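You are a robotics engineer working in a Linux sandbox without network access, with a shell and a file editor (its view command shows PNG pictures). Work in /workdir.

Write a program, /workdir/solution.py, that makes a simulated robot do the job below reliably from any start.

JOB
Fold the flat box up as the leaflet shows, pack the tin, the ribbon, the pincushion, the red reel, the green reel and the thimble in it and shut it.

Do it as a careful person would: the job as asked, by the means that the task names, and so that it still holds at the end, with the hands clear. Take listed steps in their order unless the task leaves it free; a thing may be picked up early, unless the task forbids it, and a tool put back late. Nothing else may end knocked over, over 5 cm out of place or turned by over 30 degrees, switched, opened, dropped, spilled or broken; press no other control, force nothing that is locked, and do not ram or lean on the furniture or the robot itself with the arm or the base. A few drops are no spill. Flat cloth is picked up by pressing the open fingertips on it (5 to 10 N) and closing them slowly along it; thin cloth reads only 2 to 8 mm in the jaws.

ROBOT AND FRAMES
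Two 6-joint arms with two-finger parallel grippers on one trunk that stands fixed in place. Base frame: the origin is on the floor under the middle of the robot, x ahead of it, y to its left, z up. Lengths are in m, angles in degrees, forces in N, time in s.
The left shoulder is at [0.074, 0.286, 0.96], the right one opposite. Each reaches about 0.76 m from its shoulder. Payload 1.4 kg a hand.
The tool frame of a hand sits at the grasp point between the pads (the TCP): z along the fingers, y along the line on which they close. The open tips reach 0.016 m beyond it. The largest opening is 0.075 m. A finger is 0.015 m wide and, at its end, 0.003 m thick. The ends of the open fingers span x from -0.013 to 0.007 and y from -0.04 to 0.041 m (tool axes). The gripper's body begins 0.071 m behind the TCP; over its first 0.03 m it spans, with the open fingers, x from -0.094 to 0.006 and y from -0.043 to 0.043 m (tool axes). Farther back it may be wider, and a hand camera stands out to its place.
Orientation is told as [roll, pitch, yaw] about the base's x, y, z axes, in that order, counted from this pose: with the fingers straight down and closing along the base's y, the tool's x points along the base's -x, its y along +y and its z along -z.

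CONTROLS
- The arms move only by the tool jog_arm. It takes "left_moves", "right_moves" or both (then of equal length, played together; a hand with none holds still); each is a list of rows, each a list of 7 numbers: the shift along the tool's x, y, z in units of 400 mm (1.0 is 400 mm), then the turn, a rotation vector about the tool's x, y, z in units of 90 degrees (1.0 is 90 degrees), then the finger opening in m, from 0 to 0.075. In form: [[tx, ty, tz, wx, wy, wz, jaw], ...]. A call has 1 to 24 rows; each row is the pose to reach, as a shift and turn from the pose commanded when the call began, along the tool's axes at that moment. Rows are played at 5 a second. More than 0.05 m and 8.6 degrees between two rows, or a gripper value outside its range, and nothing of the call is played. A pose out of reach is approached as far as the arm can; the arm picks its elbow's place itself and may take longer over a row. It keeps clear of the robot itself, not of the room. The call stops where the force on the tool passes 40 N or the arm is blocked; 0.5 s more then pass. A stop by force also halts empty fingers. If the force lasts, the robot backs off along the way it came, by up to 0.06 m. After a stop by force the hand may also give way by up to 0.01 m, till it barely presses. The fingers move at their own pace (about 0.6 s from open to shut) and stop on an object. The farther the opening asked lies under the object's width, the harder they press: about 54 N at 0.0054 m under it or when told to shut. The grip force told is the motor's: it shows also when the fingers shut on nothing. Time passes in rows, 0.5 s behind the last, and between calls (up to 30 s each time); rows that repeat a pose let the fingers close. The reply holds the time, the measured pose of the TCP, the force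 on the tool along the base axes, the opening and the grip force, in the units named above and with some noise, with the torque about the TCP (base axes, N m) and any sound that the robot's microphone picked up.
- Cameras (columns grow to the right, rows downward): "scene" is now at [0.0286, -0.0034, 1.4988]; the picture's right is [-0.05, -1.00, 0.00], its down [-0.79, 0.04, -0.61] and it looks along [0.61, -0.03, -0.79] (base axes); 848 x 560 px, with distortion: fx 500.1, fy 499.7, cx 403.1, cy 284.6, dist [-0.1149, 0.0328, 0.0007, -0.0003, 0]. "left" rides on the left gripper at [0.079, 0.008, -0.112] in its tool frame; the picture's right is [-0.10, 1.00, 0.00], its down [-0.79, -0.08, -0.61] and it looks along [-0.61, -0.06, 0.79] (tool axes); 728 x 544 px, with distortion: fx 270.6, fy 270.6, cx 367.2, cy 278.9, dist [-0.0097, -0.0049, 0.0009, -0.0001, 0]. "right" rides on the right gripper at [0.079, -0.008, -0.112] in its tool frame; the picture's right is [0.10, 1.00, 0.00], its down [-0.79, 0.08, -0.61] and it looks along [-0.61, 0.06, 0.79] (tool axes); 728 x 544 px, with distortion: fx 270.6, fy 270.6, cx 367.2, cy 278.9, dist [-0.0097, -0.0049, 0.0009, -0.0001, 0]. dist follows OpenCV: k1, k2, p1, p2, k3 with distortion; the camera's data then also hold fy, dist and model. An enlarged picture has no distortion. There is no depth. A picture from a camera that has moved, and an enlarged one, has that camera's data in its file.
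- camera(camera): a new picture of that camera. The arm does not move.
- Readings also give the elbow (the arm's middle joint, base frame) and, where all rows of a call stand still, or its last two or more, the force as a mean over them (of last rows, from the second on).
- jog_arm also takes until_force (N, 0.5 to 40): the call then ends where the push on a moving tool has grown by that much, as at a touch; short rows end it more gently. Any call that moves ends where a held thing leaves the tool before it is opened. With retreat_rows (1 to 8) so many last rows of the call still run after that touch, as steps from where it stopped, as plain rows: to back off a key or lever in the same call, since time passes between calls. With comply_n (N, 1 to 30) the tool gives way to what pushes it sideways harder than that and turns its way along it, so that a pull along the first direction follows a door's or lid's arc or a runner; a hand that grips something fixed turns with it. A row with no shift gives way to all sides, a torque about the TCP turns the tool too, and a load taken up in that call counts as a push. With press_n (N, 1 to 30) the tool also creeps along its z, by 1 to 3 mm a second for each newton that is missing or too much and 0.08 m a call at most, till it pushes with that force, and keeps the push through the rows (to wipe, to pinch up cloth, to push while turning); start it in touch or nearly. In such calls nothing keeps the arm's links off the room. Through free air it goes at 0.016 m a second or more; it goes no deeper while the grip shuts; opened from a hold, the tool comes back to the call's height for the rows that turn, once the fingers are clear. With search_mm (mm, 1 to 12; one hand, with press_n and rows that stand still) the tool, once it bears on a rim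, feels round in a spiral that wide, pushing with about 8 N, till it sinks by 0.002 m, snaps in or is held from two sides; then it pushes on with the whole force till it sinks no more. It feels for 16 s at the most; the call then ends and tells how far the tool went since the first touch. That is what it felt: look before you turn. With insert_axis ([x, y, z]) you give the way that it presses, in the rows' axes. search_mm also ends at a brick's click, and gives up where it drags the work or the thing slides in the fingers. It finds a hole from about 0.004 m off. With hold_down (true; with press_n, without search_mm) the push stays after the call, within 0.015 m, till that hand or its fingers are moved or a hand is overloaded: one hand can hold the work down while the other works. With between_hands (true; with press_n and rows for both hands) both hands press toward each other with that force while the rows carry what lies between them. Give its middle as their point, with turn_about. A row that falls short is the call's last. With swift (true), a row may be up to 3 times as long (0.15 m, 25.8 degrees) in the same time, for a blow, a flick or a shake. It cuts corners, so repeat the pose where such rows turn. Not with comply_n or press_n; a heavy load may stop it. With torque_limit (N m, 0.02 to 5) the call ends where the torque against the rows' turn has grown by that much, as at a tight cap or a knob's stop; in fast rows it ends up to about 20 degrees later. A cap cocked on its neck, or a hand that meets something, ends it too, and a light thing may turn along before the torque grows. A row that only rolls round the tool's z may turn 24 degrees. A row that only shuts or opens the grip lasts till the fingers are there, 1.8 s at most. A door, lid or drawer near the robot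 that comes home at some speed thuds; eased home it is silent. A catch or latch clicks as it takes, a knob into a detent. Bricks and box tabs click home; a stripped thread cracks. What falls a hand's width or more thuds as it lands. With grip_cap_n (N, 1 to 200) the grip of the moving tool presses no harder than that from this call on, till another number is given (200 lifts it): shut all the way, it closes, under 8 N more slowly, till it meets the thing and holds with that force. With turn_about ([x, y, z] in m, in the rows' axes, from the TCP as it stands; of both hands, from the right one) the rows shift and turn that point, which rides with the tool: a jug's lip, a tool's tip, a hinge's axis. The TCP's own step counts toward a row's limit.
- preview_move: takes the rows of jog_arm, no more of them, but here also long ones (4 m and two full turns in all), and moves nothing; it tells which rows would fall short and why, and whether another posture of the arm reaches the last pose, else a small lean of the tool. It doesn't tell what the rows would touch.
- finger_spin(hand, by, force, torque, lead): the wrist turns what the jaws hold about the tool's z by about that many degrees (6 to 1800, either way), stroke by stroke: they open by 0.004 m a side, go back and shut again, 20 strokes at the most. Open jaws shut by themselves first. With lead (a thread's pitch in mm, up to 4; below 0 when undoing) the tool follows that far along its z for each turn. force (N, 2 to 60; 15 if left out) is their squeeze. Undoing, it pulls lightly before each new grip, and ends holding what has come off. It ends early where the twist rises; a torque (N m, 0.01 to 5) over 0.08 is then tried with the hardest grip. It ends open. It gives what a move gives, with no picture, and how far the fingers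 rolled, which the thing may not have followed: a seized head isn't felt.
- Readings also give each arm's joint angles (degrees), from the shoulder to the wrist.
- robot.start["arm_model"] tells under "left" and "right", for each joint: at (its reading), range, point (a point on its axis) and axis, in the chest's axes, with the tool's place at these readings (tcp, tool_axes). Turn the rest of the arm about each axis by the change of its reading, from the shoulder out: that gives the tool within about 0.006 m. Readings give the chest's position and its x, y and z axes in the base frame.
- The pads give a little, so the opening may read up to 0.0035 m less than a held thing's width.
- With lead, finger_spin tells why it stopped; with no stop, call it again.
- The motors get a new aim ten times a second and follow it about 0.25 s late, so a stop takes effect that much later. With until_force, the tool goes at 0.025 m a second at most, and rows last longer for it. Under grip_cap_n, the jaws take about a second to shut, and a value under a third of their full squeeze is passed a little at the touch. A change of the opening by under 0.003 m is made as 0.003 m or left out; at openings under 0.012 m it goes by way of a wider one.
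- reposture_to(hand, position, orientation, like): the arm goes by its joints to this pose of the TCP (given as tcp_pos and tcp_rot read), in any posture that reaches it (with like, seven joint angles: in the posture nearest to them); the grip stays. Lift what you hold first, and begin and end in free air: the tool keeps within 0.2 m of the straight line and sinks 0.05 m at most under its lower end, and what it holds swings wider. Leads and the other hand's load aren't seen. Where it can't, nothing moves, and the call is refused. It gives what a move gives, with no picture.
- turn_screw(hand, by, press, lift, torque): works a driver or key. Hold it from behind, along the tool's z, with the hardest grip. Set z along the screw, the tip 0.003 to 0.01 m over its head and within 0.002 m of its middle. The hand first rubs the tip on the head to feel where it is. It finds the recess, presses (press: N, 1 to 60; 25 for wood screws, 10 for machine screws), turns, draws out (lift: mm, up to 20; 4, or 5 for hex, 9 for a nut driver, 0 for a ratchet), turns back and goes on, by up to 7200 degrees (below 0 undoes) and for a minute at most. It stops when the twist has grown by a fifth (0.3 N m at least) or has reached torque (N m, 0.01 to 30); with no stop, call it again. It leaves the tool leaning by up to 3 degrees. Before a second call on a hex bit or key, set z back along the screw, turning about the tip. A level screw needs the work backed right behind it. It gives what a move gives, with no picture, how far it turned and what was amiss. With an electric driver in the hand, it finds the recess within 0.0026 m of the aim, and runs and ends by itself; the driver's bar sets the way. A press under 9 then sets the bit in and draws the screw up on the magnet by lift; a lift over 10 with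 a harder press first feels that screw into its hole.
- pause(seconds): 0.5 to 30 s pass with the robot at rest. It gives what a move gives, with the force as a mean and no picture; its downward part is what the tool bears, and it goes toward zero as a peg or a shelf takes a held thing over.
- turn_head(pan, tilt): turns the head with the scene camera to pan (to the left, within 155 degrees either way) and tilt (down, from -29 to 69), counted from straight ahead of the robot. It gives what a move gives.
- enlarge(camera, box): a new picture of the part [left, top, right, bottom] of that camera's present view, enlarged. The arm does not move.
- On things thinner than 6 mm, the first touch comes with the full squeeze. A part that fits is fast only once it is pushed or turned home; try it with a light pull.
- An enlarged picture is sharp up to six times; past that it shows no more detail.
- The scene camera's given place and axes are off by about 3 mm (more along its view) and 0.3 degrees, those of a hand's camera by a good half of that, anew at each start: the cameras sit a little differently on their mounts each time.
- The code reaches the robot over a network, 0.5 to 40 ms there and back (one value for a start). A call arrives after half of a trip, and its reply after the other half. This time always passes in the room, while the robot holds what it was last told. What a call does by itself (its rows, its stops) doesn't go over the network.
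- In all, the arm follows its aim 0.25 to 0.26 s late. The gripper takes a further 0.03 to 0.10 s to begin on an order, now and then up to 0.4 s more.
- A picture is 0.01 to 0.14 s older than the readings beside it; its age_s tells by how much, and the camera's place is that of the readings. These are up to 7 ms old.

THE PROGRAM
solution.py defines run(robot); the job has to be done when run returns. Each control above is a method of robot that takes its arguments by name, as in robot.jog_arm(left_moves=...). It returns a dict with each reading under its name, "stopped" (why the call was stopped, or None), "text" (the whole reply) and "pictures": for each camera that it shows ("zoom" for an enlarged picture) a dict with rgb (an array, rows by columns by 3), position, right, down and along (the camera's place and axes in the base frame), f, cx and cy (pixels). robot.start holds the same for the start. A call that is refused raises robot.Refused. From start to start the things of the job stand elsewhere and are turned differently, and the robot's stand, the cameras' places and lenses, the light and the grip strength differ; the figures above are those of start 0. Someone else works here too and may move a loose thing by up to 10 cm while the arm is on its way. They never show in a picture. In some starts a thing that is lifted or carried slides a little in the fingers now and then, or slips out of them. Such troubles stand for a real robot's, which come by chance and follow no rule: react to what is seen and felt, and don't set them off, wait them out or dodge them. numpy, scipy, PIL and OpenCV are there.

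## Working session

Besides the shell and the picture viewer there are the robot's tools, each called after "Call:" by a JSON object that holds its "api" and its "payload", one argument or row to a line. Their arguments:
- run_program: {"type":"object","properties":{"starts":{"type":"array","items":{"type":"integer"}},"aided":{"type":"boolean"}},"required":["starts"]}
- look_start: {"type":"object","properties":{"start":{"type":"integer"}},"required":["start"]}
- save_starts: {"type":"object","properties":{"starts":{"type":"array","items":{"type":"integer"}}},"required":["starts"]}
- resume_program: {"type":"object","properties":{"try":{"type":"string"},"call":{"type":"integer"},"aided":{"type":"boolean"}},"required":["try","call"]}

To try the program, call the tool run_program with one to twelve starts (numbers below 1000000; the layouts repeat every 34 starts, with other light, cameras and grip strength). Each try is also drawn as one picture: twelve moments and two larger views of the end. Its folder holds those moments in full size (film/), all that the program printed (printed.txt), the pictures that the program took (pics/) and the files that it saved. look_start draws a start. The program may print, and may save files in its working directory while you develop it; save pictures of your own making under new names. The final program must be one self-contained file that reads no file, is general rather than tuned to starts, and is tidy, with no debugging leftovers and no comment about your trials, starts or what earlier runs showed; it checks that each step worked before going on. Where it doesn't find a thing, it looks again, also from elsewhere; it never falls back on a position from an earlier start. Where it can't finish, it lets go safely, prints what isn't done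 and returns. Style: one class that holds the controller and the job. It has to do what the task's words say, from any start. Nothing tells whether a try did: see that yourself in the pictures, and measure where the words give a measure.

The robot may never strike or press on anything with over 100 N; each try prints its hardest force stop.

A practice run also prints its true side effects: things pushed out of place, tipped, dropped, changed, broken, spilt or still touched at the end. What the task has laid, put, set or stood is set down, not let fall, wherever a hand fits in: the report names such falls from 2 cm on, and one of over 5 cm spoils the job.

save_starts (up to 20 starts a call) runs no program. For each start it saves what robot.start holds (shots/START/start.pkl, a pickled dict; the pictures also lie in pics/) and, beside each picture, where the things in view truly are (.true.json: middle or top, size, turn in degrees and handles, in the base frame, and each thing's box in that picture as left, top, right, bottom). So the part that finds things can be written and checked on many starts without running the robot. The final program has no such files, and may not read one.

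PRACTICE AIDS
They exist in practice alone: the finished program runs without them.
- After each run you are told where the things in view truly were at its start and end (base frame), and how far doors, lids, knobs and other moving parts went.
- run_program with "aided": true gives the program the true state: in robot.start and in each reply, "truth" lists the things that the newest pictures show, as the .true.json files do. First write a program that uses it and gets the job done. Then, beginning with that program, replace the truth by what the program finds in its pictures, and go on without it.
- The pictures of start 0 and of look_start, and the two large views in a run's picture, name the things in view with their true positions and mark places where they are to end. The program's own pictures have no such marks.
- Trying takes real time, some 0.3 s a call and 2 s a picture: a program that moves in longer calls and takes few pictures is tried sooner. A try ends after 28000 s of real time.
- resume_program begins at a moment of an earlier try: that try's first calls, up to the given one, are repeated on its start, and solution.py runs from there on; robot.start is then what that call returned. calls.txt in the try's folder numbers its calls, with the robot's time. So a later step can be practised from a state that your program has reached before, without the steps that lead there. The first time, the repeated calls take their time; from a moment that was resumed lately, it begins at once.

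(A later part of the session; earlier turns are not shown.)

Call:
{"api": "run_program", "payload": {
  "starts": [272,275,278,281,284,287,290,293,296,299,302,305]
}}

```text
start 272: the program ran to its end; ended at 1446 s after 1403 calls; force stops 0; side effects: none; picture: runs/091_start272/film.png
truly, at the start (base frame, m): flat box middle [0.498, 0.106, 0.741], turned 1.0 degrees; tin middle [0.68, -0.237, 0.75], turned -122.0 degrees; flat box inside top [0.498, 0.108, 0.743], turned 1.0 degrees; ribbon middle [0.442, -0.177, 0.75], turned -116.0 degrees; pincushion middle [0.463, -0.255, 0.754], turned -79.0 degrees; red reel middle [0.591, -0.191, 0.755], turned -8.0 degrees; green reel middle [0.787, -0.256, 0.755], turned 93.0 degrees; thimble middle [0.59, -0.258, 0.751], turned 76.0 degrees; flat box left side middle [0.385, 0.105, 0.741], turned to -0.0 degrees (shut 90.0, open 0.0); flat box left front ear middle [0.386, 0.012, 0.741], turned to -0.0 degrees (shut 90.0, open 0.0); flat box left back ear middle [0.384, 0.197, 0.741], turned to 0.0 degrees (shut 90.0, open 0.0); flat box front wall middle [0.499, 0.013, 0.741], turned to -0.0 degrees (shut 90.0, open 0.0); flat box wall top middle [0.5, -0.017, 0.741], turned to -0.0 degrees (shut 90.0, open 0.0); flat box back wall middle [0.497, 0.2, 0.741], turned to -0.0 degrees (shut 90.0, open 0.0); flat box inner wall middle [0.5, -0.046, 0.741], turned to -0.0 degrees (shut 90.0, open 0.0); flat box left lid wing middle [0.394, 0.289, 0.741], turned to 0.0 degrees (shut 90.0, open 0.0)
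truly, at the end (base frame, m): flat box middle [0.429, 0.055, 0.741], turned -3.0 degrees; flat box wall top middle [0.426, -0.009, 0.795], turned to 85.5 degrees (shut 90.0, open 0.0); flat box front wall middle [0.425, -0.012, 0.768], turned to 89.5 degrees (shut 90.0, open 0.0); flat box back wall middle [0.432, 0.122, 0.768], turned to 87.8 degrees (shut 90.0, open 0.0); flat box inner wall middle [0.426, -0.005, 0.769], turned to 93.7 degrees (shut 90.0, open 0.0); flat box lid flap middle [0.426, 0.0, 0.766], turned to 84.5 degrees (shut 90.0, open 0.0)
truly, parts that move: flat box left side turns from 90 (shut) to 0 (open) degrees: -0 at the start, -0 to 146.3 on the way, 89.8 at the end; flat box left front ear turns from 90 (shut) to 0 (open) degrees: -0 at the start, -27.6 to 155.7 on the way, 89.6 at the end; flat box left back ear turns from 90 (shut) to 0 (open) degrees: 0 at the start, -27.6 to 158.8 on the way, 89.7 at the end; flat box front wall turns from 90 (shut) to 0 (open) degrees: -0 at the start, -3.2 to 90.5 on the way, 89.5 at the end; flat box wall top turns from 90 (shut) to 0 (open) degrees: -0 at the start, -0 to 98.1 on the way, 85.5 at the end; flat box back wall turns from 90 (shut) to 0 (open) degrees: -0 at the start, -0.9 to 90.5 on the way, 87.8 at the end; flat box inner wall turns from 90 (shut) to 0 (open) degrees: -0 at the start, -0 to 108.7 on the way, 93.7 at the end; flat box left lid wing turns from 90 (shut) to 0 (open) degrees: 0 at the start, 0 to 163.7 on the way, 96.2 at the end
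The box is folded, packed and shut.

start 275: the program ran to its end; ended at 1466 s after 1406 calls; force stops 0; side effects: none; picture: runs/091_start275/film.png
truly, at the start (base frame, m): flat box middle [0.461, 0.24, 0.741], turned 45.0 degrees; tin middle [0.564, -0.054, 0.75], turned -175.0 degrees; flat box inside top [0.46, 0.241, 0.743], turned 45.0 degrees; ribbon middle [0.683, -0.071, 0.75], turned -20.0 degrees; pincushion middle [0.395, -0.073, 0.754], turned -77.0 degrees; red reel middle [0.31, -0.071, 0.755], turned -98.0 degrees; green reel middle [0.322, 0.054, 0.755], turned 121.0 degrees; thimble middle [0.486, -0.078, 0.751], turned -69.0 degrees; flat box left side middle [0.381, 0.16, 0.741], turned to -0.0 degrees (shut 90.0, open 0.0); flat box left back ear middle [0.316, 0.226, 0.741], turned to 0.0 degrees (shut 90.0, open 0.0); flat box left front ear middle [0.446, 0.095, 0.741], turned to -0.0 degrees (shut 90.0, open 0.0); flat box back wall middle [0.396, 0.306, 0.741], turned to -0.0 degrees (shut 90.0, open 0.0); flat box left lid wing middle [0.259, 0.299, 0.741], turned to 0.0 degrees (shut 90.0, open 0.0); flat box front wall middle [0.527, 0.174, 0.741], turned to -0.0 degrees (shut 90.0, open 0.0); flat box lid middle [0.334, 0.369, 0.741], turned to -0.0 degrees (shut 90.0, open 0.0); flat box wall top middle [0.548, 0.153, 0.741], turned to -0.0 degrees (shut 90.0, open 0.0)
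truly, at the end (base frame, m): flat box middle [0.395, 0.092, 0.741], turned -1.0 degrees; flat box inside top [0.396, 0.093, 0.743], turned -1.0 degrees; flat box back wall middle [0.397, 0.159, 0.768], turned to 87.8 degrees (shut 90.0, open 0.0); flat box left lid wing middle [0.315, 0.098, 0.771], turned to 95.2 degrees (shut 90.0, open 0.0); flat box lid middle [0.396, 0.099, 0.791], turned to 95.2 degrees (shut 90.0, open 0.0); flat box left side middle [0.309, 0.093, 0.768], turned to 89.8 degrees (shut 90.0, open 0.0)
truly, parts that move: flat box left side turns from 90 (shut) to 0 (open) degrees: -0 at the start, -0 to 146.9 on the way, 89.8 at the end; flat box left back ear turns from 90 (shut) to 0 (open) degrees: 0 at the start, -27.9 to 158 on the way, 89.7 at the end; flat box left front ear turns from 90 (shut) to 0 (open) degrees: -0 at the start, -28 to 155.9 on the way, 89.6 at the end; flat box back wall turns from 90 (shut) to 0 (open) degrees: -0 at the start, -0.7 to 90.5 on the way, 87.8 at the end; flat box left lid wing turns from 90 (shut) to 0 (open) degrees: 0 at the start, 0 to 162.5 on the way, 95.2 at the end; flat box front wall turns from 90 (shut) to 0 (open) degrees: -0 at the start, -5.1 to 90.5 on the way, 89.5 at the end; flat box lid turns from 90 (shut) to 0 (open) degrees: -0 at the start, -1.1 to 95.2 on the way, 95.2 at the end; flat box wall top turns from 90 (shut) to 0 (open) degrees: -0 at the start, -0 to 97.3 on the way, 88.1 at the end
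The box is folded, packed and shut.

start 278: the program ran to its end; ended at 1394 s after 1331 calls; force stops 0; side effects: none; picture: runs/091_start278/film.png
truly, at the start (base frame, m): flat box middle [0.442, 0.18, 0.741], turned -13.0 degrees; tin middle [0.577, -0.158, 0.75], turned 173.0 degrees; flat box inside top [0.442, 0.182, 0.743], turned -13.0 degrees; ribbon middle [0.447, -0.14, 0.75], turned -118.0 degrees; pincushion middle [0.3, -0.059, 0.754], turned -66.0 degrees; red reel middle [0.365, -0.13, 0.755], turned 62.0 degrees; green reel middle [0.68, -0.159, 0.755], turned 116.0 degrees; thimble middle [0.326, -0.195, 0.751], turned 103.0 degrees; flat box left front ear middle [0.311, 0.115, 0.741], turned to -0.0 degrees (shut 90.0, open 0.0); flat box left side middle [0.332, 0.205, 0.741], turned to -0.0 degrees (shut 90.0, open 0.0); flat box front wall middle [0.421, 0.089, 0.741], turned to -0.0 degrees (shut 90.0, open 0.0); flat box wall top middle [0.415, 0.06, 0.741], turned to -0.0 degrees (shut 90.0, open 0.0); flat box inner wall middle [0.408, 0.031, 0.741], turned to -0.0 degrees (shut 90.0, open 0.0); flat box left back ear middle [0.352, 0.295, 0.741], turned to 0.0 degrees (shut 90.0, open 0.0); flat box back wall middle [0.463, 0.271, 0.741], turned to -0.0 degrees (shut 90.0, open 0.0); flat box right front ear middle [0.532, 0.065, 0.741], turned to -0.0 degrees (shut 90.0, open 0.0)
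truly, at the end (base frame, m): flat box middle [0.396, 0.103, 0.741], turned -1.0 degrees; flat box inside top [0.396, 0.104, 0.743], turned -1.0 degrees; flat box back wall middle [0.397, 0.17, 0.768], turned to 87.8 degrees (shut 90.0, open 0.0); flat box left lid wing middle [0.317, 0.108, 0.772], turned to 97.4 degrees (shut 90.0, open 0.0); flat box lid middle [0.396, 0.11, 0.791], turned to 95.2 degrees (shut 90.0, open 0.0); flat box left side middle [0.31, 0.103, 0.768], turned to 89.8 degrees (shut 90.0, open 0.0)
truly, parts that move: flat box left front ear turns from 90 (shut) to 0 (open) degrees: -0 at the start, -29.3 to 155.5 on the way, 89.6 at the end; flat box left side turns from 90 (shut) to 0 (open) degrees: -0 at the start, -0 to 147.3 on the way, 89.8 at the end; flat box front wall turns from 90 (shut) to 0 (open) degrees: -0 at the start, -4.3 to 90.5 on the way, 89.5 at the end; flat box wall top turns from 90 (shut) to 0 (open) degrees: -0 at the start, -0.1 to 97.2 on the way, 87.7 at the end; flat box inner wall turns from 90 (shut) to 0 (open) degrees: -0 at the start, -0 to 108.3 on the way, 91.6 at the end; flat box left back ear turns from 90 (shut) to 0 (open) degrees: 0 at the start, -29.2 to 158.2 on the way, 89.6 at the end; flat box back wall turns from 90 (shut) to 0 (open) degrees: -0 at the start, -0.7 to 90.5 on the way, 87.8 at the end; flat box right front ear turns from 90 (shut) to 0 (open) degrees: -0 at the start, -27.9 to 150 on the way, 89.6 at the end
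The box is folded, packed and shut.

start 281: the program ran to its end; ended at 1456 s after 1442 calls; force stops 0; side effects: none; picture: runs/091_start281/film.png
truly, at the start (base frame, m): flat box middle [0.342, 0.133, 0.741], turned 21.0 degrees; tin middle [0.543, -0.23, 0.75], turned -86.0 degrees; flat box inside top [0.341, 0.135, 0.743], turned 21.0 degrees; ribbon middle [0.507, -0.068, 0.75], turned 173.0 degrees; pincushion middle [0.353, -0.158, 0.754], turned 123.0 degrees; red reel middle [0.425, -0.153, 0.755], turned 173.0 degrees; green reel middle [0.459, -0.259, 0.755], turned 66.0 degrees; thimble middle [0.282, -0.1, 0.751], turned -170.0 degrees; flat box left front ear middle [0.27, 0.006, 0.741], turned to -0.0 degrees (shut 90.0, open 0.0); flat box left side middle [0.236, 0.093, 0.741], turned to -0.0 degrees (shut 90.0, open 0.0); flat box front wall middle [0.375, 0.046, 0.741], turned to -0.0 degrees (shut 90.0, open 0.0); flat box wall top middle [0.386, 0.018, 0.741], turned to -0.0 degrees (shut 90.0, open 0.0); flat box inner wall middle [0.397, -0.009, 0.741], turned to -0.0 degrees (shut 90.0, open 0.0); flat box left back ear middle [0.203, 0.179, 0.741], turned to 0.0 degrees (shut 90.0, open 0.0); flat box back wall middle [0.309, 0.22, 0.741], turned to -0.0 degrees (shut 90.0, open 0.0); flat box right front ear middle [0.481, 0.087, 0.741], turned to -0.0 degrees (shut 90.0, open 0.0)
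truly, at the end (base frame, m): flat box middle [0.393, 0.101, 0.741], turned -1.0 degrees; flat box inside top [0.393, 0.103, 0.743], turned -1.0 degrees; flat box back wall middle [0.394, 0.169, 0.768], turned to 87.8 degrees (shut 90.0, open 0.0); flat box left lid wing middle [0.313, 0.108, 0.771], turned to 95.2 degrees (shut 90.0, open 0.0); flat box lid middle [0.393, 0.108, 0.791], turned to 95.2 degrees (shut 90.0, open 0.0); flat box left side middle [0.306, 0.103, 0.768], turned to 89.8 degrees (shut 90.0, open 0.0)
truly, parts that move: flat box left front ear turns from 90 (shut) to 0 (open) degrees: -0 at the start, -31.7 to 156.3 on the way, 89.6 at the end; flat box left side turns from 90 (shut) to 0 (open) degrees: -0 at the start, -0 to 147.7 on the way, 89.8 at the end; flat box front wall turns from 90 (shut) to 0 (open) degrees: -0 at the start, -3.6 to 90.5 on the way, 89.5 at the end; flat box wall top turns from 90 (shut) to 0 (open) degrees: -0 at the start, -0.1 to 98.5 on the way, 87.2 at the end; flat box inner wall turns from 90 (shut) to 0 (open) degrees: -0 at the start, -0 to 109.9 on the way, 92 at the end; flat box left back ear turns from 90 (shut) to 0 (open) degrees: 0 at the start, -31.7 to 157.8 on the way, 89.7 at the end; flat box back wall turns from 90 (shut) to 0 (open) degrees: -0 at the start, -0.8 to 90.5 on the way, 87.8 at the end; flat box right front ear turns from 90 (shut) to 0 (open) degrees: -0 at the start, -10 to 157.1 on the way, 89.6 at the end
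The box is folded, packed and shut.

start 284: the program ran to its end; ended at 1466 s after 1370 calls; force stops 0; side effects: none; picture: runs/091_start284/film.png
truly, at the start (base frame, m): flat box middle [0.418, 0.2, 0.741], turned 18.0 degrees; tin middle [0.547, -0.009, 0.75], turned 39.0 degrees; flat box inside top [0.417, 0.202, 0.743], turned 18.0 degrees; ribbon middle [0.373, -0.129, 0.75], turned 44.0 degrees; pincushion middle [0.4, -0.041, 0.754], turned 79.0 degrees; red reel middle [0.666, -0.07, 0.755], turned 89.0 degrees; green reel middle [0.491, -0.17, 0.755], turned -48.0 degrees; thimble middle [0.268, -0.048, 0.751], turned -135.0 degrees; flat box left side middle [0.31, 0.165, 0.741], turned to -0.0 degrees (shut 90.0, open 0.0); flat box left front ear middle [0.339, 0.077, 0.741], turned to -0.0 degrees (shut 90.0, open 0.0); flat box left back ear middle [0.281, 0.253, 0.741], turned to 0.0 degrees (shut 90.0, open 0.0); flat box front wall middle [0.447, 0.112, 0.741], turned to -0.0 degrees (shut 90.0, open 0.0); flat box wall top middle [0.456, 0.083, 0.741], turned to -0.0 degrees (shut 90.0, open 0.0); flat box back wall middle [0.389, 0.289, 0.741], turned to -0.0 degrees (shut 90.0, open 0.0); flat box inner wall middle [0.465, 0.055, 0.741], turned to -0.0 degrees (shut 90.0, open 0.0); flat box left lid wing middle [0.263, 0.343, 0.741], turned to 0.0 degrees (shut 90.0, open 0.0)
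truly, at the end (base frame, m): flat box middle [0.389, 0.099, 0.741], turned -2.0 degrees; flat box inside top [0.39, 0.1, 0.743], turned -2.0 degrees; flat box back wall middle [0.392, 0.166, 0.768], turned to 87.8 degrees (shut 90.0, open 0.0); flat box left lid wing middle [0.31, 0.107, 0.771], turned to 95.7 degrees (shut 90.0, open 0.0); flat box left side middle [0.303, 0.102, 0.768], turned to 89.8 degrees (shut 90.0, open 0.0); flat box lid middle [0.39, 0.106, 0.791], turned to 95.2 degrees (shut 90.0, open 0.0)
truly, parts that move: flat box left side turns from 90 (shut) to 0 (open) degrees: -0 at the start, -0 to 146.9 on the way, 89.8 at the end; flat box left front ear turns from 90 (shut) to 0 (open) degrees: -0 at the start, -27.9 to 155.6 on the way, 89.6 at the end; flat box left back ear turns from 90 (shut) to 0 (open) degrees: 0 at the start, -27.9 to 157.9 on the way, 89.6 at the end; flat box front wall turns from 90 (shut) to 0 (open) degrees: -0 at the start, -3.6 to 90.5 on the way, 89.5 at the end; flat box wall top turns from 90 (shut) to 0 (open) degrees: -0 at the start, -0 to 97.8 on the way, 88.1 at the end; flat box back wall turns from 90 (shut) to 0 (open) degrees: -0 at the start, -0.7 to 90.5 on the way, 87.8 at the end; flat box inner wall turns from 90 (shut) to 0 (open) degrees: -0 at the start, -0 to 108.1 on the way, 91.1 at the end; flat box left lid wing turns from 90 (shut) to 0 (open) degrees: 0 at the start, 0 to 163.2 on the way, 95.7 at the end
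packing the red reel: the red reel has been moved
The box is folded, packed and shut.

start 287: the program ran to its end; ended at 1415 s after 1361 calls; force stops 0; side effects: none; picture: runs/091_start287/film.png
truly, at the start (base frame, m): flat box middle [0.41, 0.162, 0.741], turned 17.0 degrees; tin middle [0.518, -0.154, 0.75], turned -128.0 degrees; flat box inside top [0.409, 0.163, 0.743], turned 17.0 degrees; ribbon middle [0.695, -0.011, 0.75], turned 114.0 degrees; pincushion middle [0.496, -0.076, 0.754], turned 88.0 degrees; red reel middle [0.392, -0.116, 0.755], turned -73.0 degrees; green reel middle [0.59, 0.017, 0.755], turned -95.0 degrees; thimble middle [0.413, -0.196, 0.751], turned 78.0 degrees; flat box left side middle [0.301, 0.129, 0.741], turned to -0.0 degrees (shut 90.0, open 0.0); flat box left front ear middle [0.328, 0.04, 0.741], turned to -0.0 degrees (shut 90.0, open 0.0); flat box left back ear middle [0.275, 0.218, 0.741], turned to 0.0 degrees (shut 90.0, open 0.0); flat box front wall middle [0.437, 0.072, 0.741], turned to -0.0 degrees (shut 90.0, open 0.0); flat box wall top middle [0.445, 0.044, 0.741], turned to -0.0 degrees (shut 90.0, open 0.0); flat box back wall middle [0.383, 0.251, 0.741], turned to -0.0 degrees (shut 90.0, open 0.0); flat box inner wall middle [0.454, 0.015, 0.741], turned to -0.0 degrees (shut 90.0, open 0.0); flat box left lid wing middle [0.259, 0.309, 0.741], turned to 0.0 degrees (shut 90.0, open 0.0)
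truly, at the end (base frame, m): flat box middle [0.392, 0.094, 0.741], turned 0.0 degrees; flat box inside top [0.392, 0.096, 0.743], turned 0.0 degrees; flat box back wall middle [0.393, 0.162, 0.768], turned to 87.8 degrees (shut 90.0, open 0.0); flat box left lid wing middle [0.312, 0.1, 0.772], turned to 96.7 degrees (shut 90.0, open 0.0); flat box lid middle [0.392, 0.101, 0.792], turned to 94.9 degrees (shut 90.0, open 0.0); flat box left side middle [0.305, 0.095, 0.768], turned to 89.7 degrees (shut 90.0, open 0.0)
truly, parts that move: flat box left side turns from 90 (shut) to 0 (open) degrees: -0 at the start, -0 to 148 on the way, 89.7 at the end; flat box left front ear turns from 90 (shut) to 0 (open) degrees: -0 at the start, -32.5 to 155.3 on the way, 89.6 at the end; flat box left back ear turns from 90 (shut) to 0 (open) degrees: 0 at the start, -32.4 to 158.1 on the way, 89.7 at the end; flat box front wall turns from 90 (shut) to 0 (open) degrees: -0 at the start, -7.5 to 90.5 on the way, 89.5 at the end; flat box wall top turns from 90 (shut) to 0 (open) degrees: -0 at the start, -0.1 to 96.8 on the way, 86.8 at the end; flat box back wall turns from 90 (shut) to 0 (open) degrees: -0 at the start, -0.9 to 90.5 on the way, 87.8 at the end; flat box inner wall turns from 90 (shut) to 0 (open) degrees: -0 at the start, -0 to 106.3 on the way, 92.4 at the end; flat box left lid wing turns from 90 (shut) to 0 (open) degrees: 0 at the start, 0 to 164.3 on the way, 96.7 at the end
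The box is folded, packed and shut.

start 290: the program ran to its end; ended at 1335 s after 1298 calls; force stops 0; side effects: none; picture: runs/091_start290/film.png
truly, at the start (base frame, m): flat box middle [0.461, 0.174, 0.741], turned 27.0 degrees; tin middle [0.486, -0.19, 0.75], turned -147.0 degrees; flat box inside top [0.461, 0.176, 0.743], turned 27.0 degrees; ribbon middle [0.571, -0.22, 0.75], turned -178.0 degrees; pincushion middle [0.312, -0.168, 0.754], turned -159.0 degrees; red reel middle [0.518, -0.07, 0.755], turned -16.0 degrees; green reel middle [0.627, -0.143, 0.755], turned -85.0 degrees; thimble middle [0.359, -0.227, 0.751], turned -61.0 degrees; flat box left side middle [0.36, 0.124, 0.741], turned to -0.0 degrees (shut 90.0, open 0.0); flat box left back ear middle [0.319, 0.207, 0.741], turned to 0.0 degrees (shut 90.0, open 0.0); flat box left front ear middle [0.402, 0.041, 0.741], turned to -0.0 degrees (shut 90.0, open 0.0); flat box left lid wing middle [0.288, 0.294, 0.741], turned to 0.0 degrees (shut 90.0, open 0.0); flat box back wall middle [0.42, 0.258, 0.741], turned to -0.0 degrees (shut 90.0, open 0.0); flat box front wall middle [0.503, 0.091, 0.741], turned to -0.0 degrees (shut 90.0, open 0.0); flat box wall top middle [0.516, 0.064, 0.741], turned to -0.0 degrees (shut 90.0, open 0.0); flat box inner wall middle [0.529, 0.038, 0.741], turned to -0.0 degrees (shut 90.0, open 0.0)
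truly, at the end (base frame, m): flat box middle [0.397, 0.097, 0.741], turned 0.0 degrees; flat box inside top [0.397, 0.099, 0.743], turned 0.0 degrees; flat box back wall middle [0.397, 0.165, 0.768], turned to 87.8 degrees (shut 90.0, open 0.0); flat box left lid wing middle [0.317, 0.102, 0.772], turned to 96.0 degrees (shut 90.0, open 0.0); flat box lid middle [0.397, 0.104, 0.792], turned to 94.7 degrees (shut 90.0, open 0.0); flat box left side middle [0.31, 0.097, 0.768], turned to 89.7 degrees (shut 90.0, open 0.0)
truly, parts that move: flat box left side turns from 90 (shut) to 0 (open) degrees: -0 at the start, -0 to 147.1 on the way, 89.7 at the end; flat box left back ear turns from 90 (shut) to 0 (open) degrees: 0 at the start, -28.7 to 158.1 on the way, 89.6 at the end; flat box left front ear turns from 90 (shut) to 0 (open) degrees: -0 at the start, -28.7 to 155.3 on the way, 89.6 at the end; flat box left lid wing turns from 90 (shut) to 0 (open) degrees: 0 at the start, 0 to 164.3 on the way, 96 at the end; flat box back wall turns from 90 (shut) to 0 (open) degrees: -0 at the start, -0.8 to 90.5 on the way, 87.8 at the end; flat box front wall turns from 90 (shut) to 0 (open) degrees: -0 at the start, -4.8 to 90.5 on the way, 89.5 at the end; flat box wall top turns from 90 (shut) to 0 (open) degrees: -0 at the start, -0.1 to 97.7 on the way, 88.2 at the end; flat box inner wall turns from 90 (shut) to 0 (open) degrees: -0 at the start, -0 to 105.3 on the way, 91 at the end
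The box is folded, packed and shut.

start 293: the program ran to its end; ended at 1525 s after 1490 calls; force stops 0; side effects: none; picture: runs/091_start293/film.png
truly, at the start (base frame, m): flat box middle [0.437, 0.275, 0.741], turned 4.0 degrees; tin middle [0.414, -0.013, 0.75], turned 137.0 degrees; flat box inside top [0.437, 0.277, 0.743], turned 4.0 degrees; ribbon middle [0.614, -0.056, 0.75], turned -146.0 degrees; pincushion middle [0.479, -0.099, 0.754], turned 18.0 degrees; red reel middle [0.511, 0.022, 0.755], turned -118.0 degrees; green reel middle [0.663, 0.162, 0.755], turned 76.0 degrees; thimble middle [0.576, -0.144, 0.751], turned -99.0 degrees; flat box left side middle [0.324, 0.268, 0.741], turned to -0.0 degrees (shut 90.0, open 0.0); flat box left front ear middle [0.33, 0.176, 0.741], turned to -0.0 degrees (shut 90.0, open 0.0); flat box front wall middle [0.443, 0.182, 0.741], turned to -0.0 degrees (shut 90.0, open 0.0); flat box left back ear middle [0.319, 0.36, 0.741], turned to 0.0 degrees (shut 90.0, open 0.0); flat box wall top middle [0.445, 0.152, 0.741], turned to -0.0 degrees (shut 90.0, open 0.0); flat box inner wall middle [0.447, 0.123, 0.741], turned to -0.0 degrees (shut 90.0, open 0.0); flat box back wall middle [0.431, 0.368, 0.741], turned to -0.0 degrees (shut 90.0, open 0.0); flat box left lid wing middle [0.324, 0.453, 0.741], turned to 0.0 degrees (shut 90.0, open 0.0)
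truly, at the end (base frame, m): flat box middle [0.391, 0.099, 0.741], turned -1.0 degrees; flat box inside top [0.391, 0.1, 0.743], turned -1.0 degrees; flat box back wall middle [0.391, 0.166, 0.768], turned to 87.8 degrees (shut 90.0, open 0.0); flat box left lid wing middle [0.31, 0.104, 0.772], turned to 95.5 degrees (shut 90.0, open 0.0); flat box lid middle [0.391, 0.106, 0.792], turned to 94.7 degrees (shut 90.0, open 0.0); flat box left side middle [0.304, 0.1, 0.768], turned to 89.7 degrees (shut 90.0, open 0.0)
truly, parts that move: flat box left side turns from 90 (shut) to 0 (open) degrees: -0 at the start, -0 to 147.2 on the way, 89.7 at the end; flat box left front ear turns from 90 (shut) to 0 (open) degrees: -0 at the start, -28.9 to 155.6 on the way, 89.6 at the end; flat box front wall turns from 90 (shut) to 0 (open) degrees: -0 at the start, -2.6 to 90.5 on the way, 89.5 at the end; flat box left back ear turns from 90 (shut) to 0 (open) degrees: 0 at the start, -28.9 to 157.9 on the way, 89.5 at the end; flat box wall top turns from 90 (shut) to 0 (open) degrees: -0 at the start, -0.1 to 97.2 on the way, 90.5 at the end; flat box inner wall turns from 90 (shut) to 0 (open) degrees: -0 at the start, -0 to 107.8 on the way, 88.8 at the end; flat box back wall turns from 90 (shut) to 0 (open) degrees: -0 at the start, -0.9 to 90.5 on the way, 87.8 at the end; flat box left lid wing turns from 90 (shut) to 0 (open) degrees: 0 at the start, 0 to 163.1 on the way, 95.5 at the end
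The box is folded, packed and shut.

start 296: the program ran to its end; ended at 1547 s after 1527 calls; force stops 0; side effects: none; picture: runs/091_start296/film.png
truly, at the start (base frame, m): flat box middle [0.332, 0.194, 0.741], turned -17.0 degrees; tin middle [0.518, 0.054, 0.75], turned 157.0 degrees; flat box inside top [0.332, 0.196, 0.743], turned -17.0 degrees; ribbon middle [0.289, -0.038, 0.75], turned 177.0 degrees; pincushion middle [0.39, -0.162, 0.754], turned 172.0 degrees; red reel middle [0.499, -0.133, 0.755], turned 166.0 degrees; green reel middle [0.372, -0.039, 0.755], turned -81.0 degrees; thimble middle [0.232, -0.104, 0.751], turned 57.0 degrees; flat box front wall middle [0.304, 0.105, 0.741], turned to -0.0 degrees (shut 90.0, open 0.0); flat box wall top middle [0.295, 0.076, 0.741], turned to -0.0 degrees (shut 90.0, open 0.0); flat box inner wall middle [0.286, 0.048, 0.741], turned to -0.0 degrees (shut 90.0, open 0.0); flat box left front ear middle [0.196, 0.139, 0.741], turned to -0.0 degrees (shut 90.0, open 0.0); flat box left side middle [0.224, 0.228, 0.741], turned to -0.0 degrees (shut 90.0, open 0.0); flat box right front ear middle [0.412, 0.072, 0.741], turned to -0.0 degrees (shut 90.0, open 0.0); flat box right side middle [0.44, 0.16, 0.741], turned to -0.0 degrees (shut 90.0, open 0.0); flat box back wall middle [0.359, 0.283, 0.741], turned to -0.0 degrees (shut 90.0, open 0.0)
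truly, at the end (base frame, m): flat box middle [0.388, 0.095, 0.741], turned -3.0 degrees; flat box inside top [0.388, 0.097, 0.743], turned -3.0 degrees; flat box back wall middle [0.391, 0.163, 0.768], turned to 87.9 degrees (shut 90.0, open 0.0); flat box left lid wing middle [0.309, 0.104, 0.772], turned to 97.3 degrees (shut 90.0, open 0.0); flat box left side middle [0.301, 0.1, 0.768], turned to 89.8 degrees (shut 90.0, open 0.0); flat box lid middle [0.388, 0.102, 0.791], turned to 95.2 degrees (shut 90.0, open 0.0)
truly, parts that move: flat box front wall turns from 90 (shut) to 0 (open) degrees: -0 at the start, -10.4 to 90.6 on the way, 89.5 at the end; flat box wall top turns from 90 (shut) to 0 (open) degrees: -0 at the start, -0.1 to 96.3 on the way, 87 at the end; flat box inner wall turns from 90 (shut) to 0 (open) degrees: -0 at the start, -0 to 107.6 on the way, 92.2 at the end; flat box left front ear turns from 90 (shut) to 0 (open) degrees: -0 at the start, -33 to 154.8 on the way, 89.6 at the end; flat box left side turns from 90 (shut) to 0 (open) degrees: -0 at the start, -0 to 148.1 on the way, 89.8 at the end; flat box right front ear turns from 90 (shut) to 0 (open) degrees: -0 at the start, -5.9 to 146.9 on the way, 89.6 at the end; flat box right side turns from 90 (shut) to 0 (open) degrees: -0 at the start, -0 to 142.8 on the way, 89.8 at the end; flat box back wall turns from 90 (shut) to 0 (open) degrees: -0 at the start, -0.7 to 90.5 on the way, 87.9 at the end
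The box is folded, packed and shut.

start 299: the program ran to its end; ended at 1498 s after 1412 calls; force stops 0; side effects: none; picture: runs/091_start299/film.png
truly, at the start (base frame, m): flat box middle [0.455, 0.317, 0.741], turned -7.0 degrees; tin middle [0.475, -0.061, 0.75], turned 164.0 degrees; flat box inside top [0.456, 0.319, 0.743], turned -7.0 degrees; ribbon middle [0.386, 0.057, 0.75], turned -94.0 degrees; pincushion middle [0.585, -0.033, 0.754], turned 169.0 degrees; red reel middle [0.464, 0.044, 0.755], turned 147.0 degrees; green reel middle [0.546, 0.104, 0.755], turned -149.0 degrees; thimble middle [0.307, 0.077, 0.751], turned 34.0 degrees; flat box left front ear middle [0.332, 0.238, 0.741], turned to -0.0 degrees (shut 90.0, open 0.0); flat box left side middle [0.343, 0.33, 0.741], turned to -0.0 degrees (shut 90.0, open 0.0); flat box front wall middle [0.445, 0.224, 0.741], turned to -0.0 degrees (shut 90.0, open 0.0); flat box wall top middle [0.441, 0.195, 0.741], turned to -0.0 degrees (shut 90.0, open 0.0); flat box inner wall middle [0.438, 0.165, 0.741], turned to -0.0 degrees (shut 90.0, open 0.0); flat box left back ear middle [0.354, 0.422, 0.741], turned to 0.0 degrees (shut 90.0, open 0.0); flat box back wall middle [0.466, 0.41, 0.741], turned to -0.0 degrees (shut 90.0, open 0.0); flat box right front ear middle [0.557, 0.212, 0.741], turned to -0.0 degrees (shut 90.0, open 0.0)
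truly, at the end (base frame, m): flat box middle [0.394, 0.102, 0.741], turned -2.0 degrees; flat box inside top [0.394, 0.104, 0.743], turned -2.0 degrees; flat box back wall middle [0.396, 0.17, 0.768], turned to 87.9 degrees (shut 90.0, open 0.0); flat box left lid wing middle [0.315, 0.109, 0.772], turned to 96.7 degrees (shut 90.0, open 0.0); flat box lid middle [0.395, 0.109, 0.791], turned to 95.2 degrees (shut 90.0, open 0.0); flat box left side middle [0.308, 0.104, 0.768], turned to 89.8 degrees (shut 90.0, open 0.0)
truly, parts that move: flat box left front ear turns from 90 (shut) to 0 (open) degrees: -0 at the start, -36.1 to 154.9 on the way, 89.6 at the end; flat box left side turns from 90 (shut) to 0 (open) degrees: -0 at the start, -0 to 148.8 on the way, 89.8 at the end; flat box front wall turns from 90 (shut) to 0 (open) degrees: -0 at the start, -2.4 to 90.5 on the way, 89.5 at the end; flat box wall top turns from 90 (shut) to 0 (open) degrees: -0 at the start, -0.1 to 97.3 on the way, 88.5 at the end; flat box inner wall turns from 90 (shut) to 0 (open) degrees: -0 at the start, -0 to 105.2 on the way, 90.7 at the end; flat box left back ear turns from 90 (shut) to 0 (open) degrees: 0 at the start, -36 to 158.3 on the way, 89.6 at the end; flat box back wall turns from 90 (shut) to 0 (open) degrees: -0 at the start, -0.7 to 90.5 on the way, 87.9 at the end; flat box right front ear turns from 90 (shut) to 0 (open) degrees: -0 at the start, -9.1 to 152.6 on the way, 89.6 at the end
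The box is folded, packed and shut.

start 302: the program ran to its end; ended at 1402 s after 1372 calls; force stops 0; side effects: none; picture: runs/091_start302/film.png
truly, at the start (base frame, m): flat box middle [0.514, 0.088, 0.741], turned 14.0 degrees; tin middle [0.3, -0.126, 0.75], turned -179.0 degrees; flat box inside top [0.513, 0.09, 0.743], turned 14.0 degrees; ribbon middle [0.482, -0.149, 0.75], turned 152.0 degrees; pincushion middle [0.643, -0.126, 0.754], turned -40.0 degrees; red reel middle [0.365, -0.199, 0.755], turned 142.0 degrees; green reel middle [0.483, -0.255, 0.755], turned -18.0 degrees; thimble middle [0.425, -0.269, 0.751], turned 131.0 degrees; flat box left side middle [0.404, 0.062, 0.741], turned to -0.0 degrees (shut 90.0, open 0.0); flat box left back ear middle [0.382, 0.152, 0.741], turned to 0.0 degrees (shut 90.0, open 0.0); flat box left front ear middle [0.425, -0.028, 0.741], turned to -0.0 degrees (shut 90.0, open 0.0); flat box left lid wing middle [0.372, 0.243, 0.741], turned to 0.0 degrees (shut 90.0, open 0.0); flat box back wall middle [0.492, 0.179, 0.741], turned to -0.0 degrees (shut 90.0, open 0.0); flat box front wall middle [0.535, -0.003, 0.741], turned to -0.0 degrees (shut 90.0, open 0.0); flat box lid middle [0.471, 0.264, 0.741], turned to -0.0 degrees (shut 90.0, open 0.0); flat box wall top middle [0.542, -0.032, 0.741], turned to -0.0 degrees (shut 90.0, open 0.0)
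truly, at the end (base frame, m): flat box middle [0.387, 0.097, 0.741], turned -3.0 degrees; flat box inside top [0.387, 0.098, 0.743], turned -3.0 degrees; taped thread box middle [0.06, 0.796, 0.917], turned 0.0 degrees; taped thread box middle [0.06, 0.796, 0.954], turned 2.0 degrees; flat box back wall middle [0.39, 0.164, 0.768], turned to 87.8 degrees (shut 90.0, open 0.0); flat box left lid wing middle [0.307, 0.105, 0.772], turned to 96.2 degrees (shut 90.0, open 0.0); flat box left side middle [0.3, 0.101, 0.768], turned to 89.8 degrees (shut 90.0, open 0.0); flat box lid middle [0.387, 0.104, 0.791], turned to 95.1 degrees (shut 90.0, open 0.0)
truly, parts that move: flat box left side turns from 90 (shut) to 0 (open) degrees: -0 at the start, -0 to 146.8 on the way, 89.8 at the end; flat box left back ear turns from 90 (shut) to 0 (open) degrees: 0 at the start, -27.9 to 158.1 on the way, 89.7 at the end; flat box left front ear turns from 90 (shut) to 0 (open) degrees: -0 at the start, -27.9 to 155.9 on the way, 89.6 at the end; flat box left lid wing turns from 90 (shut) to 0 (open) degrees: 0 at the start, 0 to 163.5 on the way, 96.2 at the end; flat box back wall turns from 90 (shut) to 0 (open) degrees: -0 at the start, -0.7 to 90.5 on the way, 87.8 at the end; flat box front wall turns from 90 (shut) to 0 (open) degrees: -0 at the start, -4.3 to 90.5 on the way, 89.5 at the end; flat box lid turns from 90 (shut) to 0 (open) degrees: -0 at the start, -0.5 to 95.1 on the way, 95.1 at the end; flat box wall top turns from 90 (shut) to 0 (open) degrees: -0 at the start, -0.1 to 97.9 on the way, 86.8 at the end
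packing the ribbon: the ribbon has been moved
The box is folded, packed and shut.

start 305: the program ran to its end; ended at 1409 s after 1376 calls; force stops 0; side effects: none; picture: runs/091_start305/film.png
truly, at the start (base frame, m): flat box middle [0.434, 0.174, 0.741], turned 36.0 degrees; tin middle [0.461, -0.056, 0.75], turned -12.0 degrees; flat box inside top [0.433, 0.176, 0.743], turned 36.0 degrees; ribbon middle [0.659, 0.001, 0.75], turned -1.0 degrees; pincushion middle [0.362, -0.026, 0.754], turned 55.0 degrees; red reel middle [0.389, -0.111, 0.755], turned 37.0 degrees; green reel middle [0.336, -0.171, 0.755], turned 154.0 degrees; thimble middle [0.48, -0.142, 0.751], turned -92.0 degrees; flat box left side middle [0.343, 0.108, 0.741], turned to -0.0 degrees (shut 90.0, open 0.0); flat box left back ear middle [0.288, 0.183, 0.741], turned to 0.0 degrees (shut 90.0, open 0.0); flat box left front ear middle [0.397, 0.033, 0.741], turned to -0.0 degrees (shut 90.0, open 0.0); flat box back wall middle [0.379, 0.25, 0.741], turned to -0.0 degrees (shut 90.0, open 0.0); flat box front wall middle [0.489, 0.099, 0.741], turned to -0.0 degrees (shut 90.0, open 0.0); flat box left lid wing middle [0.244, 0.264, 0.741], turned to 0.0 degrees (shut 90.0, open 0.0); flat box wall top middle [0.507, 0.075, 0.741], turned to -0.0 degrees (shut 90.0, open 0.0); flat box inner wall middle [0.524, 0.051, 0.741], turned to -0.0 degrees (shut 90.0, open 0.0)
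truly, at the end (base frame, m): flat box middle [0.388, 0.1, 0.741], turned -2.0 degrees; flat box inside top [0.388, 0.102, 0.743], turned -2.0 degrees; flat box back wall middle [0.39, 0.168, 0.768], turned to 87.8 degrees (shut 90.0, open 0.0); flat box left lid wing middle [0.309, 0.108, 0.772], turned to 97.5 degrees (shut 90.0, open 0.0); flat box lid middle [0.388, 0.107, 0.791], turned to 95.2 degrees (shut 90.0, open 0.0); flat box left side middle [0.302, 0.103, 0.768], turned to 89.8 degrees (shut 90.0, open 0.0)
truly, parts that move: flat box left side turns from 90 (shut) to 0 (open) degrees: -0 at the start, -0 to 148.3 on the way, 89.8 at the end; flat box left back ear turns from 90 (shut) to 0 (open) degrees: 0 at the start, -34.2 to 158.4 on the way, 89.6 at the end; flat box left front ear turns from 90 (shut) to 0 (open) degrees: -0 at the start, -34.3 to 155.3 on the way, 89.6 at the end; flat box back wall turns from 90 (shut) to 0 (open) degrees: -0 at the start, -0.7 to 90.5 on the way, 87.8 at the end; flat box front wall turns from 90 (shut) to 0 (open) degrees: -0 at the start, -3.2 to 90.5 on the way, 89.5 at the end; flat box left lid wing turns from 90 (shut) to 0 (open) degrees: 0 at the start, 0 to 166.3 on the way, 97.5 at the end; flat box wall top turns from 90 (shut) to 0 (open) degrees: -0 at the start, -0.1 to 98.1 on the way, 86.6 at the end; flat box inner wall turns from 90 (shut) to 0 (open) degrees: -0 at the start, -0 to 107.8 on the way, 92.6 at the end
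packing the thimble: the fingers hold 0 mm instead of the thimble
The box is folded, packed and shut.
```

```bash
cd /workdir && cat tmp/ends.py && python3 tmp/ends.py 091 && ls runs/091_start272 runs/091_start272/film
```

```text
# ends.py run: for each try the last close-up of the packed tray and the last close-up of the box
import sys,glob,json,cv2,numpy as np
T=[]
for d in sorted(glob.glob(f'runs/{int(sys.argv[1]):03d}_*')):
    Z=sorted(glob.glob(d+'/pics/*zoom*.png'),key=lambda f:int(f.split('/')[-1].split('_')[0]))
    S=[cv2.imread(f).shape for f in Z[-12:]];J=[json.load(open(f[:-4]+'.json')) for f in Z[-12:]]
    things=[f for f,s in zip(Z[-12:],S) if abs(s[1]/s[0]-S[-1][1]/S[-1][0])>.03][-1:] or Z[-2:-1]
    for f in(things[0],Z[-1]):
        j=json.load(open(f[:-4]+'.json'));im=cv2.imread(f);p=np.array([.395,.115,.77])-j['position'];u=[j['f']*p@j[k]/(p@j['along'])+j[c] for k,c in(('right','cx'),('down','cy'))];r=j['f']*.14/(p@j['along'])
        k=200/(2*r);t=cv2.warpAffine(im,np.array([[k,0,100-k*u[0]],[0,k,100-k*u[1]]]),(200,200),flags=cv2.INTER_AREA)
        t=np.clip(255*(t/255.)**.7*1.1,0,255).astype(np.uint8);cv2.putText(t,d.split('start')[1],(3,18),0,.6,(0,255,255),2);T.append(t)
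T+=[0*T[0]]*(-len(T)%6)
cv2.imwrite('tmp/m1.png',np.vstack([np.hstack(T[i:i+6]) for i in range(0,len(T),6)]))
runs/091_start272:
calls.txt
film
film.png
pics
printed.txt
solution.py

runs/091_start272/film:
00_0s.png
01_45s.png
02_92s.png
03_133s.png
04_211s.png
05_330s.png
06_509s.png
07_671s.png
08_830s.png
09_973s.png
10_1216s.png
11_1446s.png
```

View /workdir/tmp/m1.png

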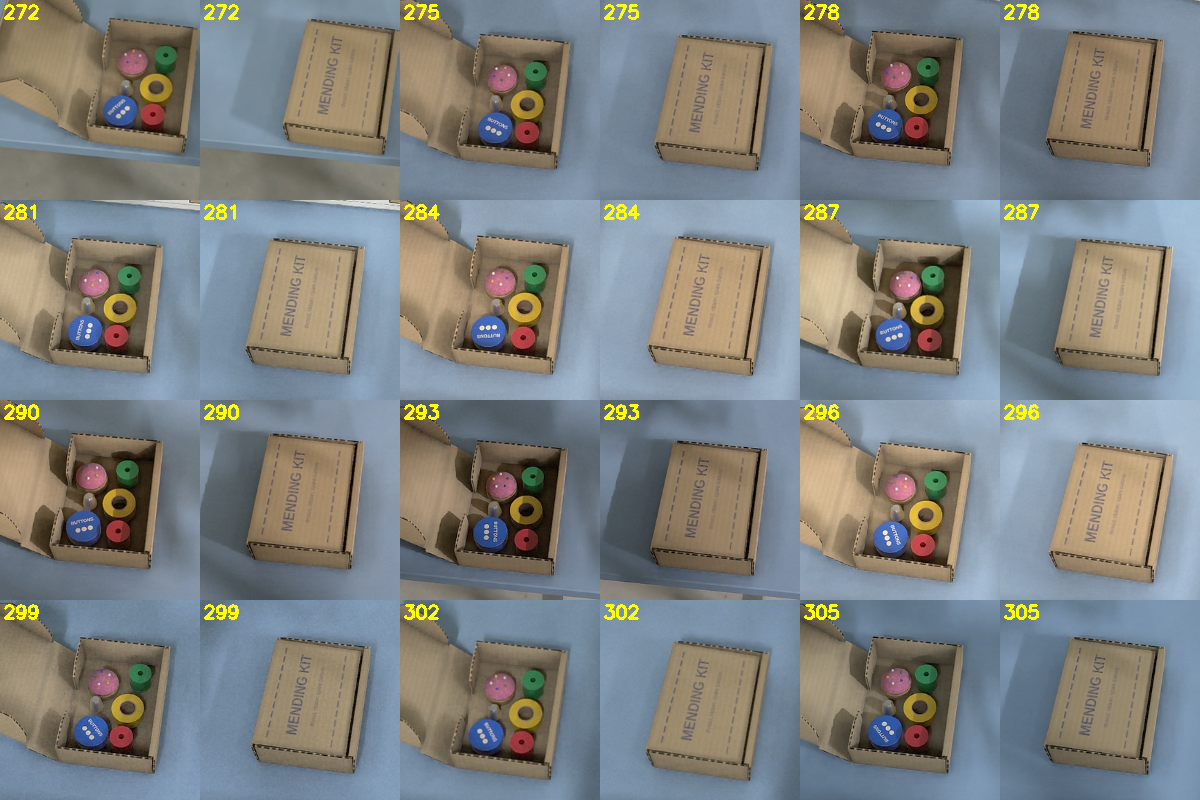

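View /workdir/runs/091_start272/film.png

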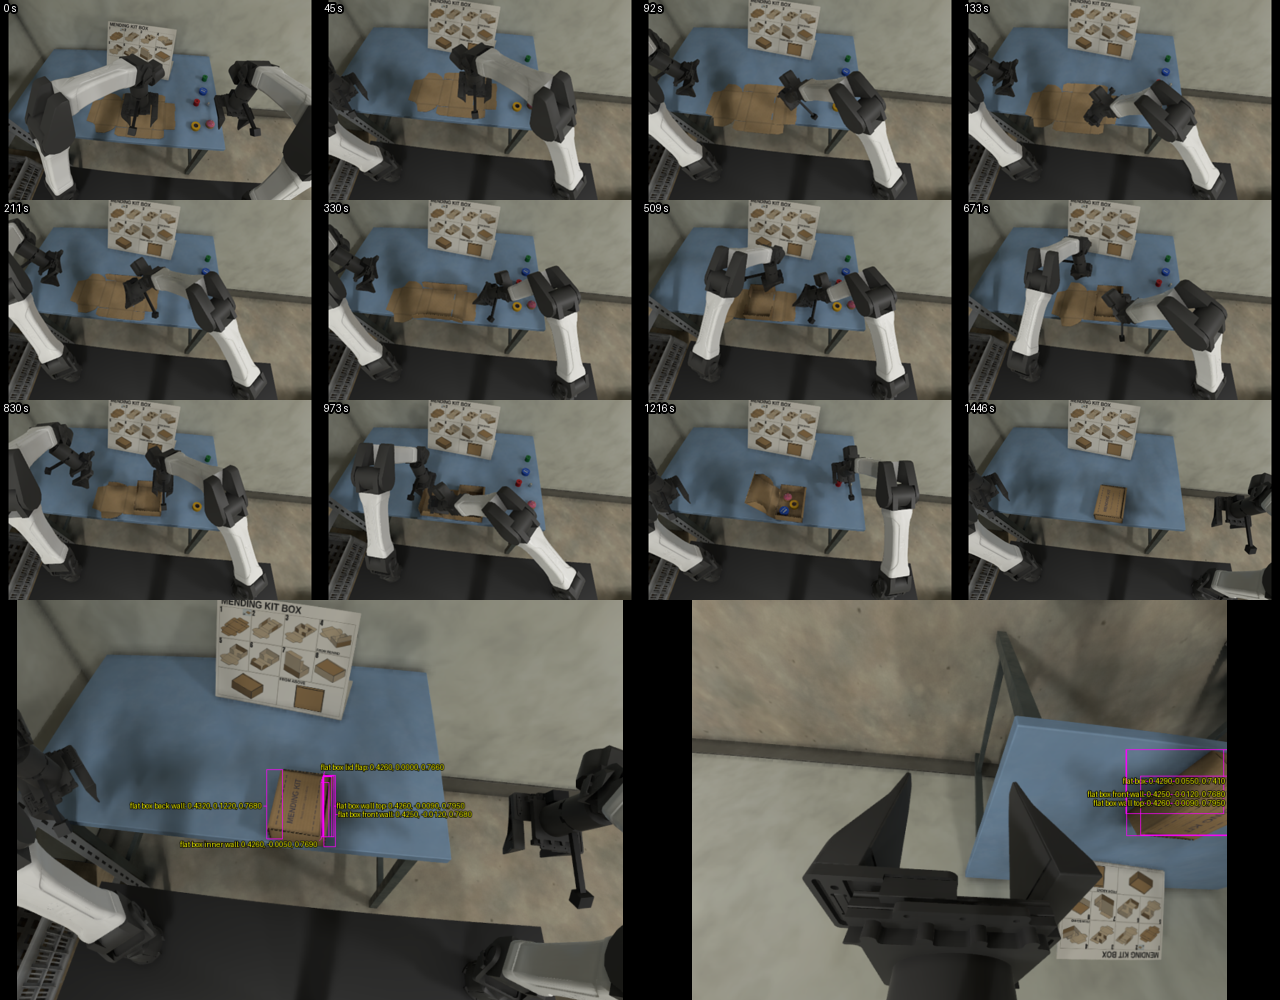

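```bash
cd /workdir && cmp solution.py runs/091_start272/solution.py && cmp solution.py bak/r91/solution.py && echo same && grep -n '#' solution.py | cut -c1-150 | sed -n 1,80p; grep -n 'print(' solution.py; grep -n -i 'start [0-9]\|trial\|earlier run\|pickle\|imwrite\|\.load(' solution.py; grep -n '^class \|^def run' solution.py; cat runs/091_start*/printed.txt | sort | uniq -c
```

```text
same
124:# The arms.
125:MOVING = [0, 1, 3, 4, 5, 6]                                # the joints of a reading that exist
126:STIFFNESS = np.array([80e3, 80e3, 80e3, 10e3, 10e3, 10e3])   # N mm per radian
127:FRICTION = np.radians([0.22, 1.35, 1.0, 0.8, 0.75, 0.85])    # how far a joint trails its command
128:MOST_STRAIN = np.radians(16.5)                             # a joint that trails more counts as blocked
129:TIP = shift(-3, 0, 12.5)                                   # between the fingertips, in the tool frame
130:DOWN = np.diag([-1.0, 1, -1])                              # the tool's axes at roll, pitch and yaw 0
132:TRUNK = 160, 790, 850                                      # front, bottom and top of the block under the arms
134:# Places for the head and the hands: at rest, to watch the box (from its middle), to find the arms' offsets, to search.
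145:# Ways to take a thing: the fingers' lean, and how far they stay short of its middle.
147:FARTHEST = 738                                                # from the shoulder, for getting round a thing
148:CARRY = 49                                                    # lifts a held thing just over the standing ones
149:LIFTS = [(-8, 4.5), (12, 3), (-22, 6), (22, 4.5), (2, 7.5)]   # places along an edge, and leans, for taking it up
151:# The blank: where its creases lie, and how wide the panels are. Its far side is the one away from the robot.
250:# What is estimated from pictures, in mm and degrees: the errors of the cameras' mounts, the joints' offsets,
251:# the errors of the arms' stands, the box's place and turn, and the creases' angles.
260:WOBBLE = np.array([1.2, 1.2, 1.2, 0.25, 0.25, 0.25])        # what is off anew in each picture
389:    # ---------------------------------------------------------------- readings and kinematics
475:    # ---------------------------------------------------------------- motion
588:            with suppress(Slipped):     # closing fingers may touch something and lose it again
666:    # ---------------------------------------------------------------- seeing the box
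878:    # ---------------------------------------------------------------- seeing the table and the things
929:    # ---------------------------------------------------------------- trying and checking
1021:    # ---------------------------------------------------------------- handling card
1120:    # ---------------------------------------------------------------- moving the box
1204:    # ---------------------------------------------------------------- the side walls and their ears
1235:        reach, lean = (49, 12 * (lengthwise > 0)) if across > 0 else (45, 0)     # the fingers clear the side wall
1265:    # ---------------------------------------------------------------- the front wall
1299:            with suppress(Slipped):     # the closing fingers touch the card and lose it again
1355:    # ---------------------------------------------------------------- the lid
1459:        self.settle(LEFT, 2.5)     # the flap sticks to the finger, so the lid has to be low enough when they meet
1493:    # ---------------------------------------------------------------- the things
1769:    # ---------------------------------------------------------------- the job
1788:        except Exception as trouble:     # whatever went wrong, the hands have to end free
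948:                    print(f'letting go: {trouble}')
965:            print(f'{task}: {trouble}')
1789:            print(f'{trouble}. Not done: {", ".join(name for name, _ in steps)}.')
1795:                print(f'parking: {trouble}')
1797:            print('The box is folded, packed and shut.')
762:        trials = [self.panels(**{name: angle}) for angle in angles]
770:                                            for frames in trials for other in moving]))
772:            near[near] = ~covered({other: frame for other, frame in trials[0].items() if other not in moving},
776:                       for frames in trials]
17:class Failed(Exception):
21:class Slipped(Failed):
362:class BoxPacker:
1800:def run(robot):
     12 The box is folded, packed and shut.
      1 packing the red reel: the red reel has been moved
      1 packing the ribbon: the ribbon has been moved
      1 packing the thimble: the fingers hold 0 mm instead of the thimble
```

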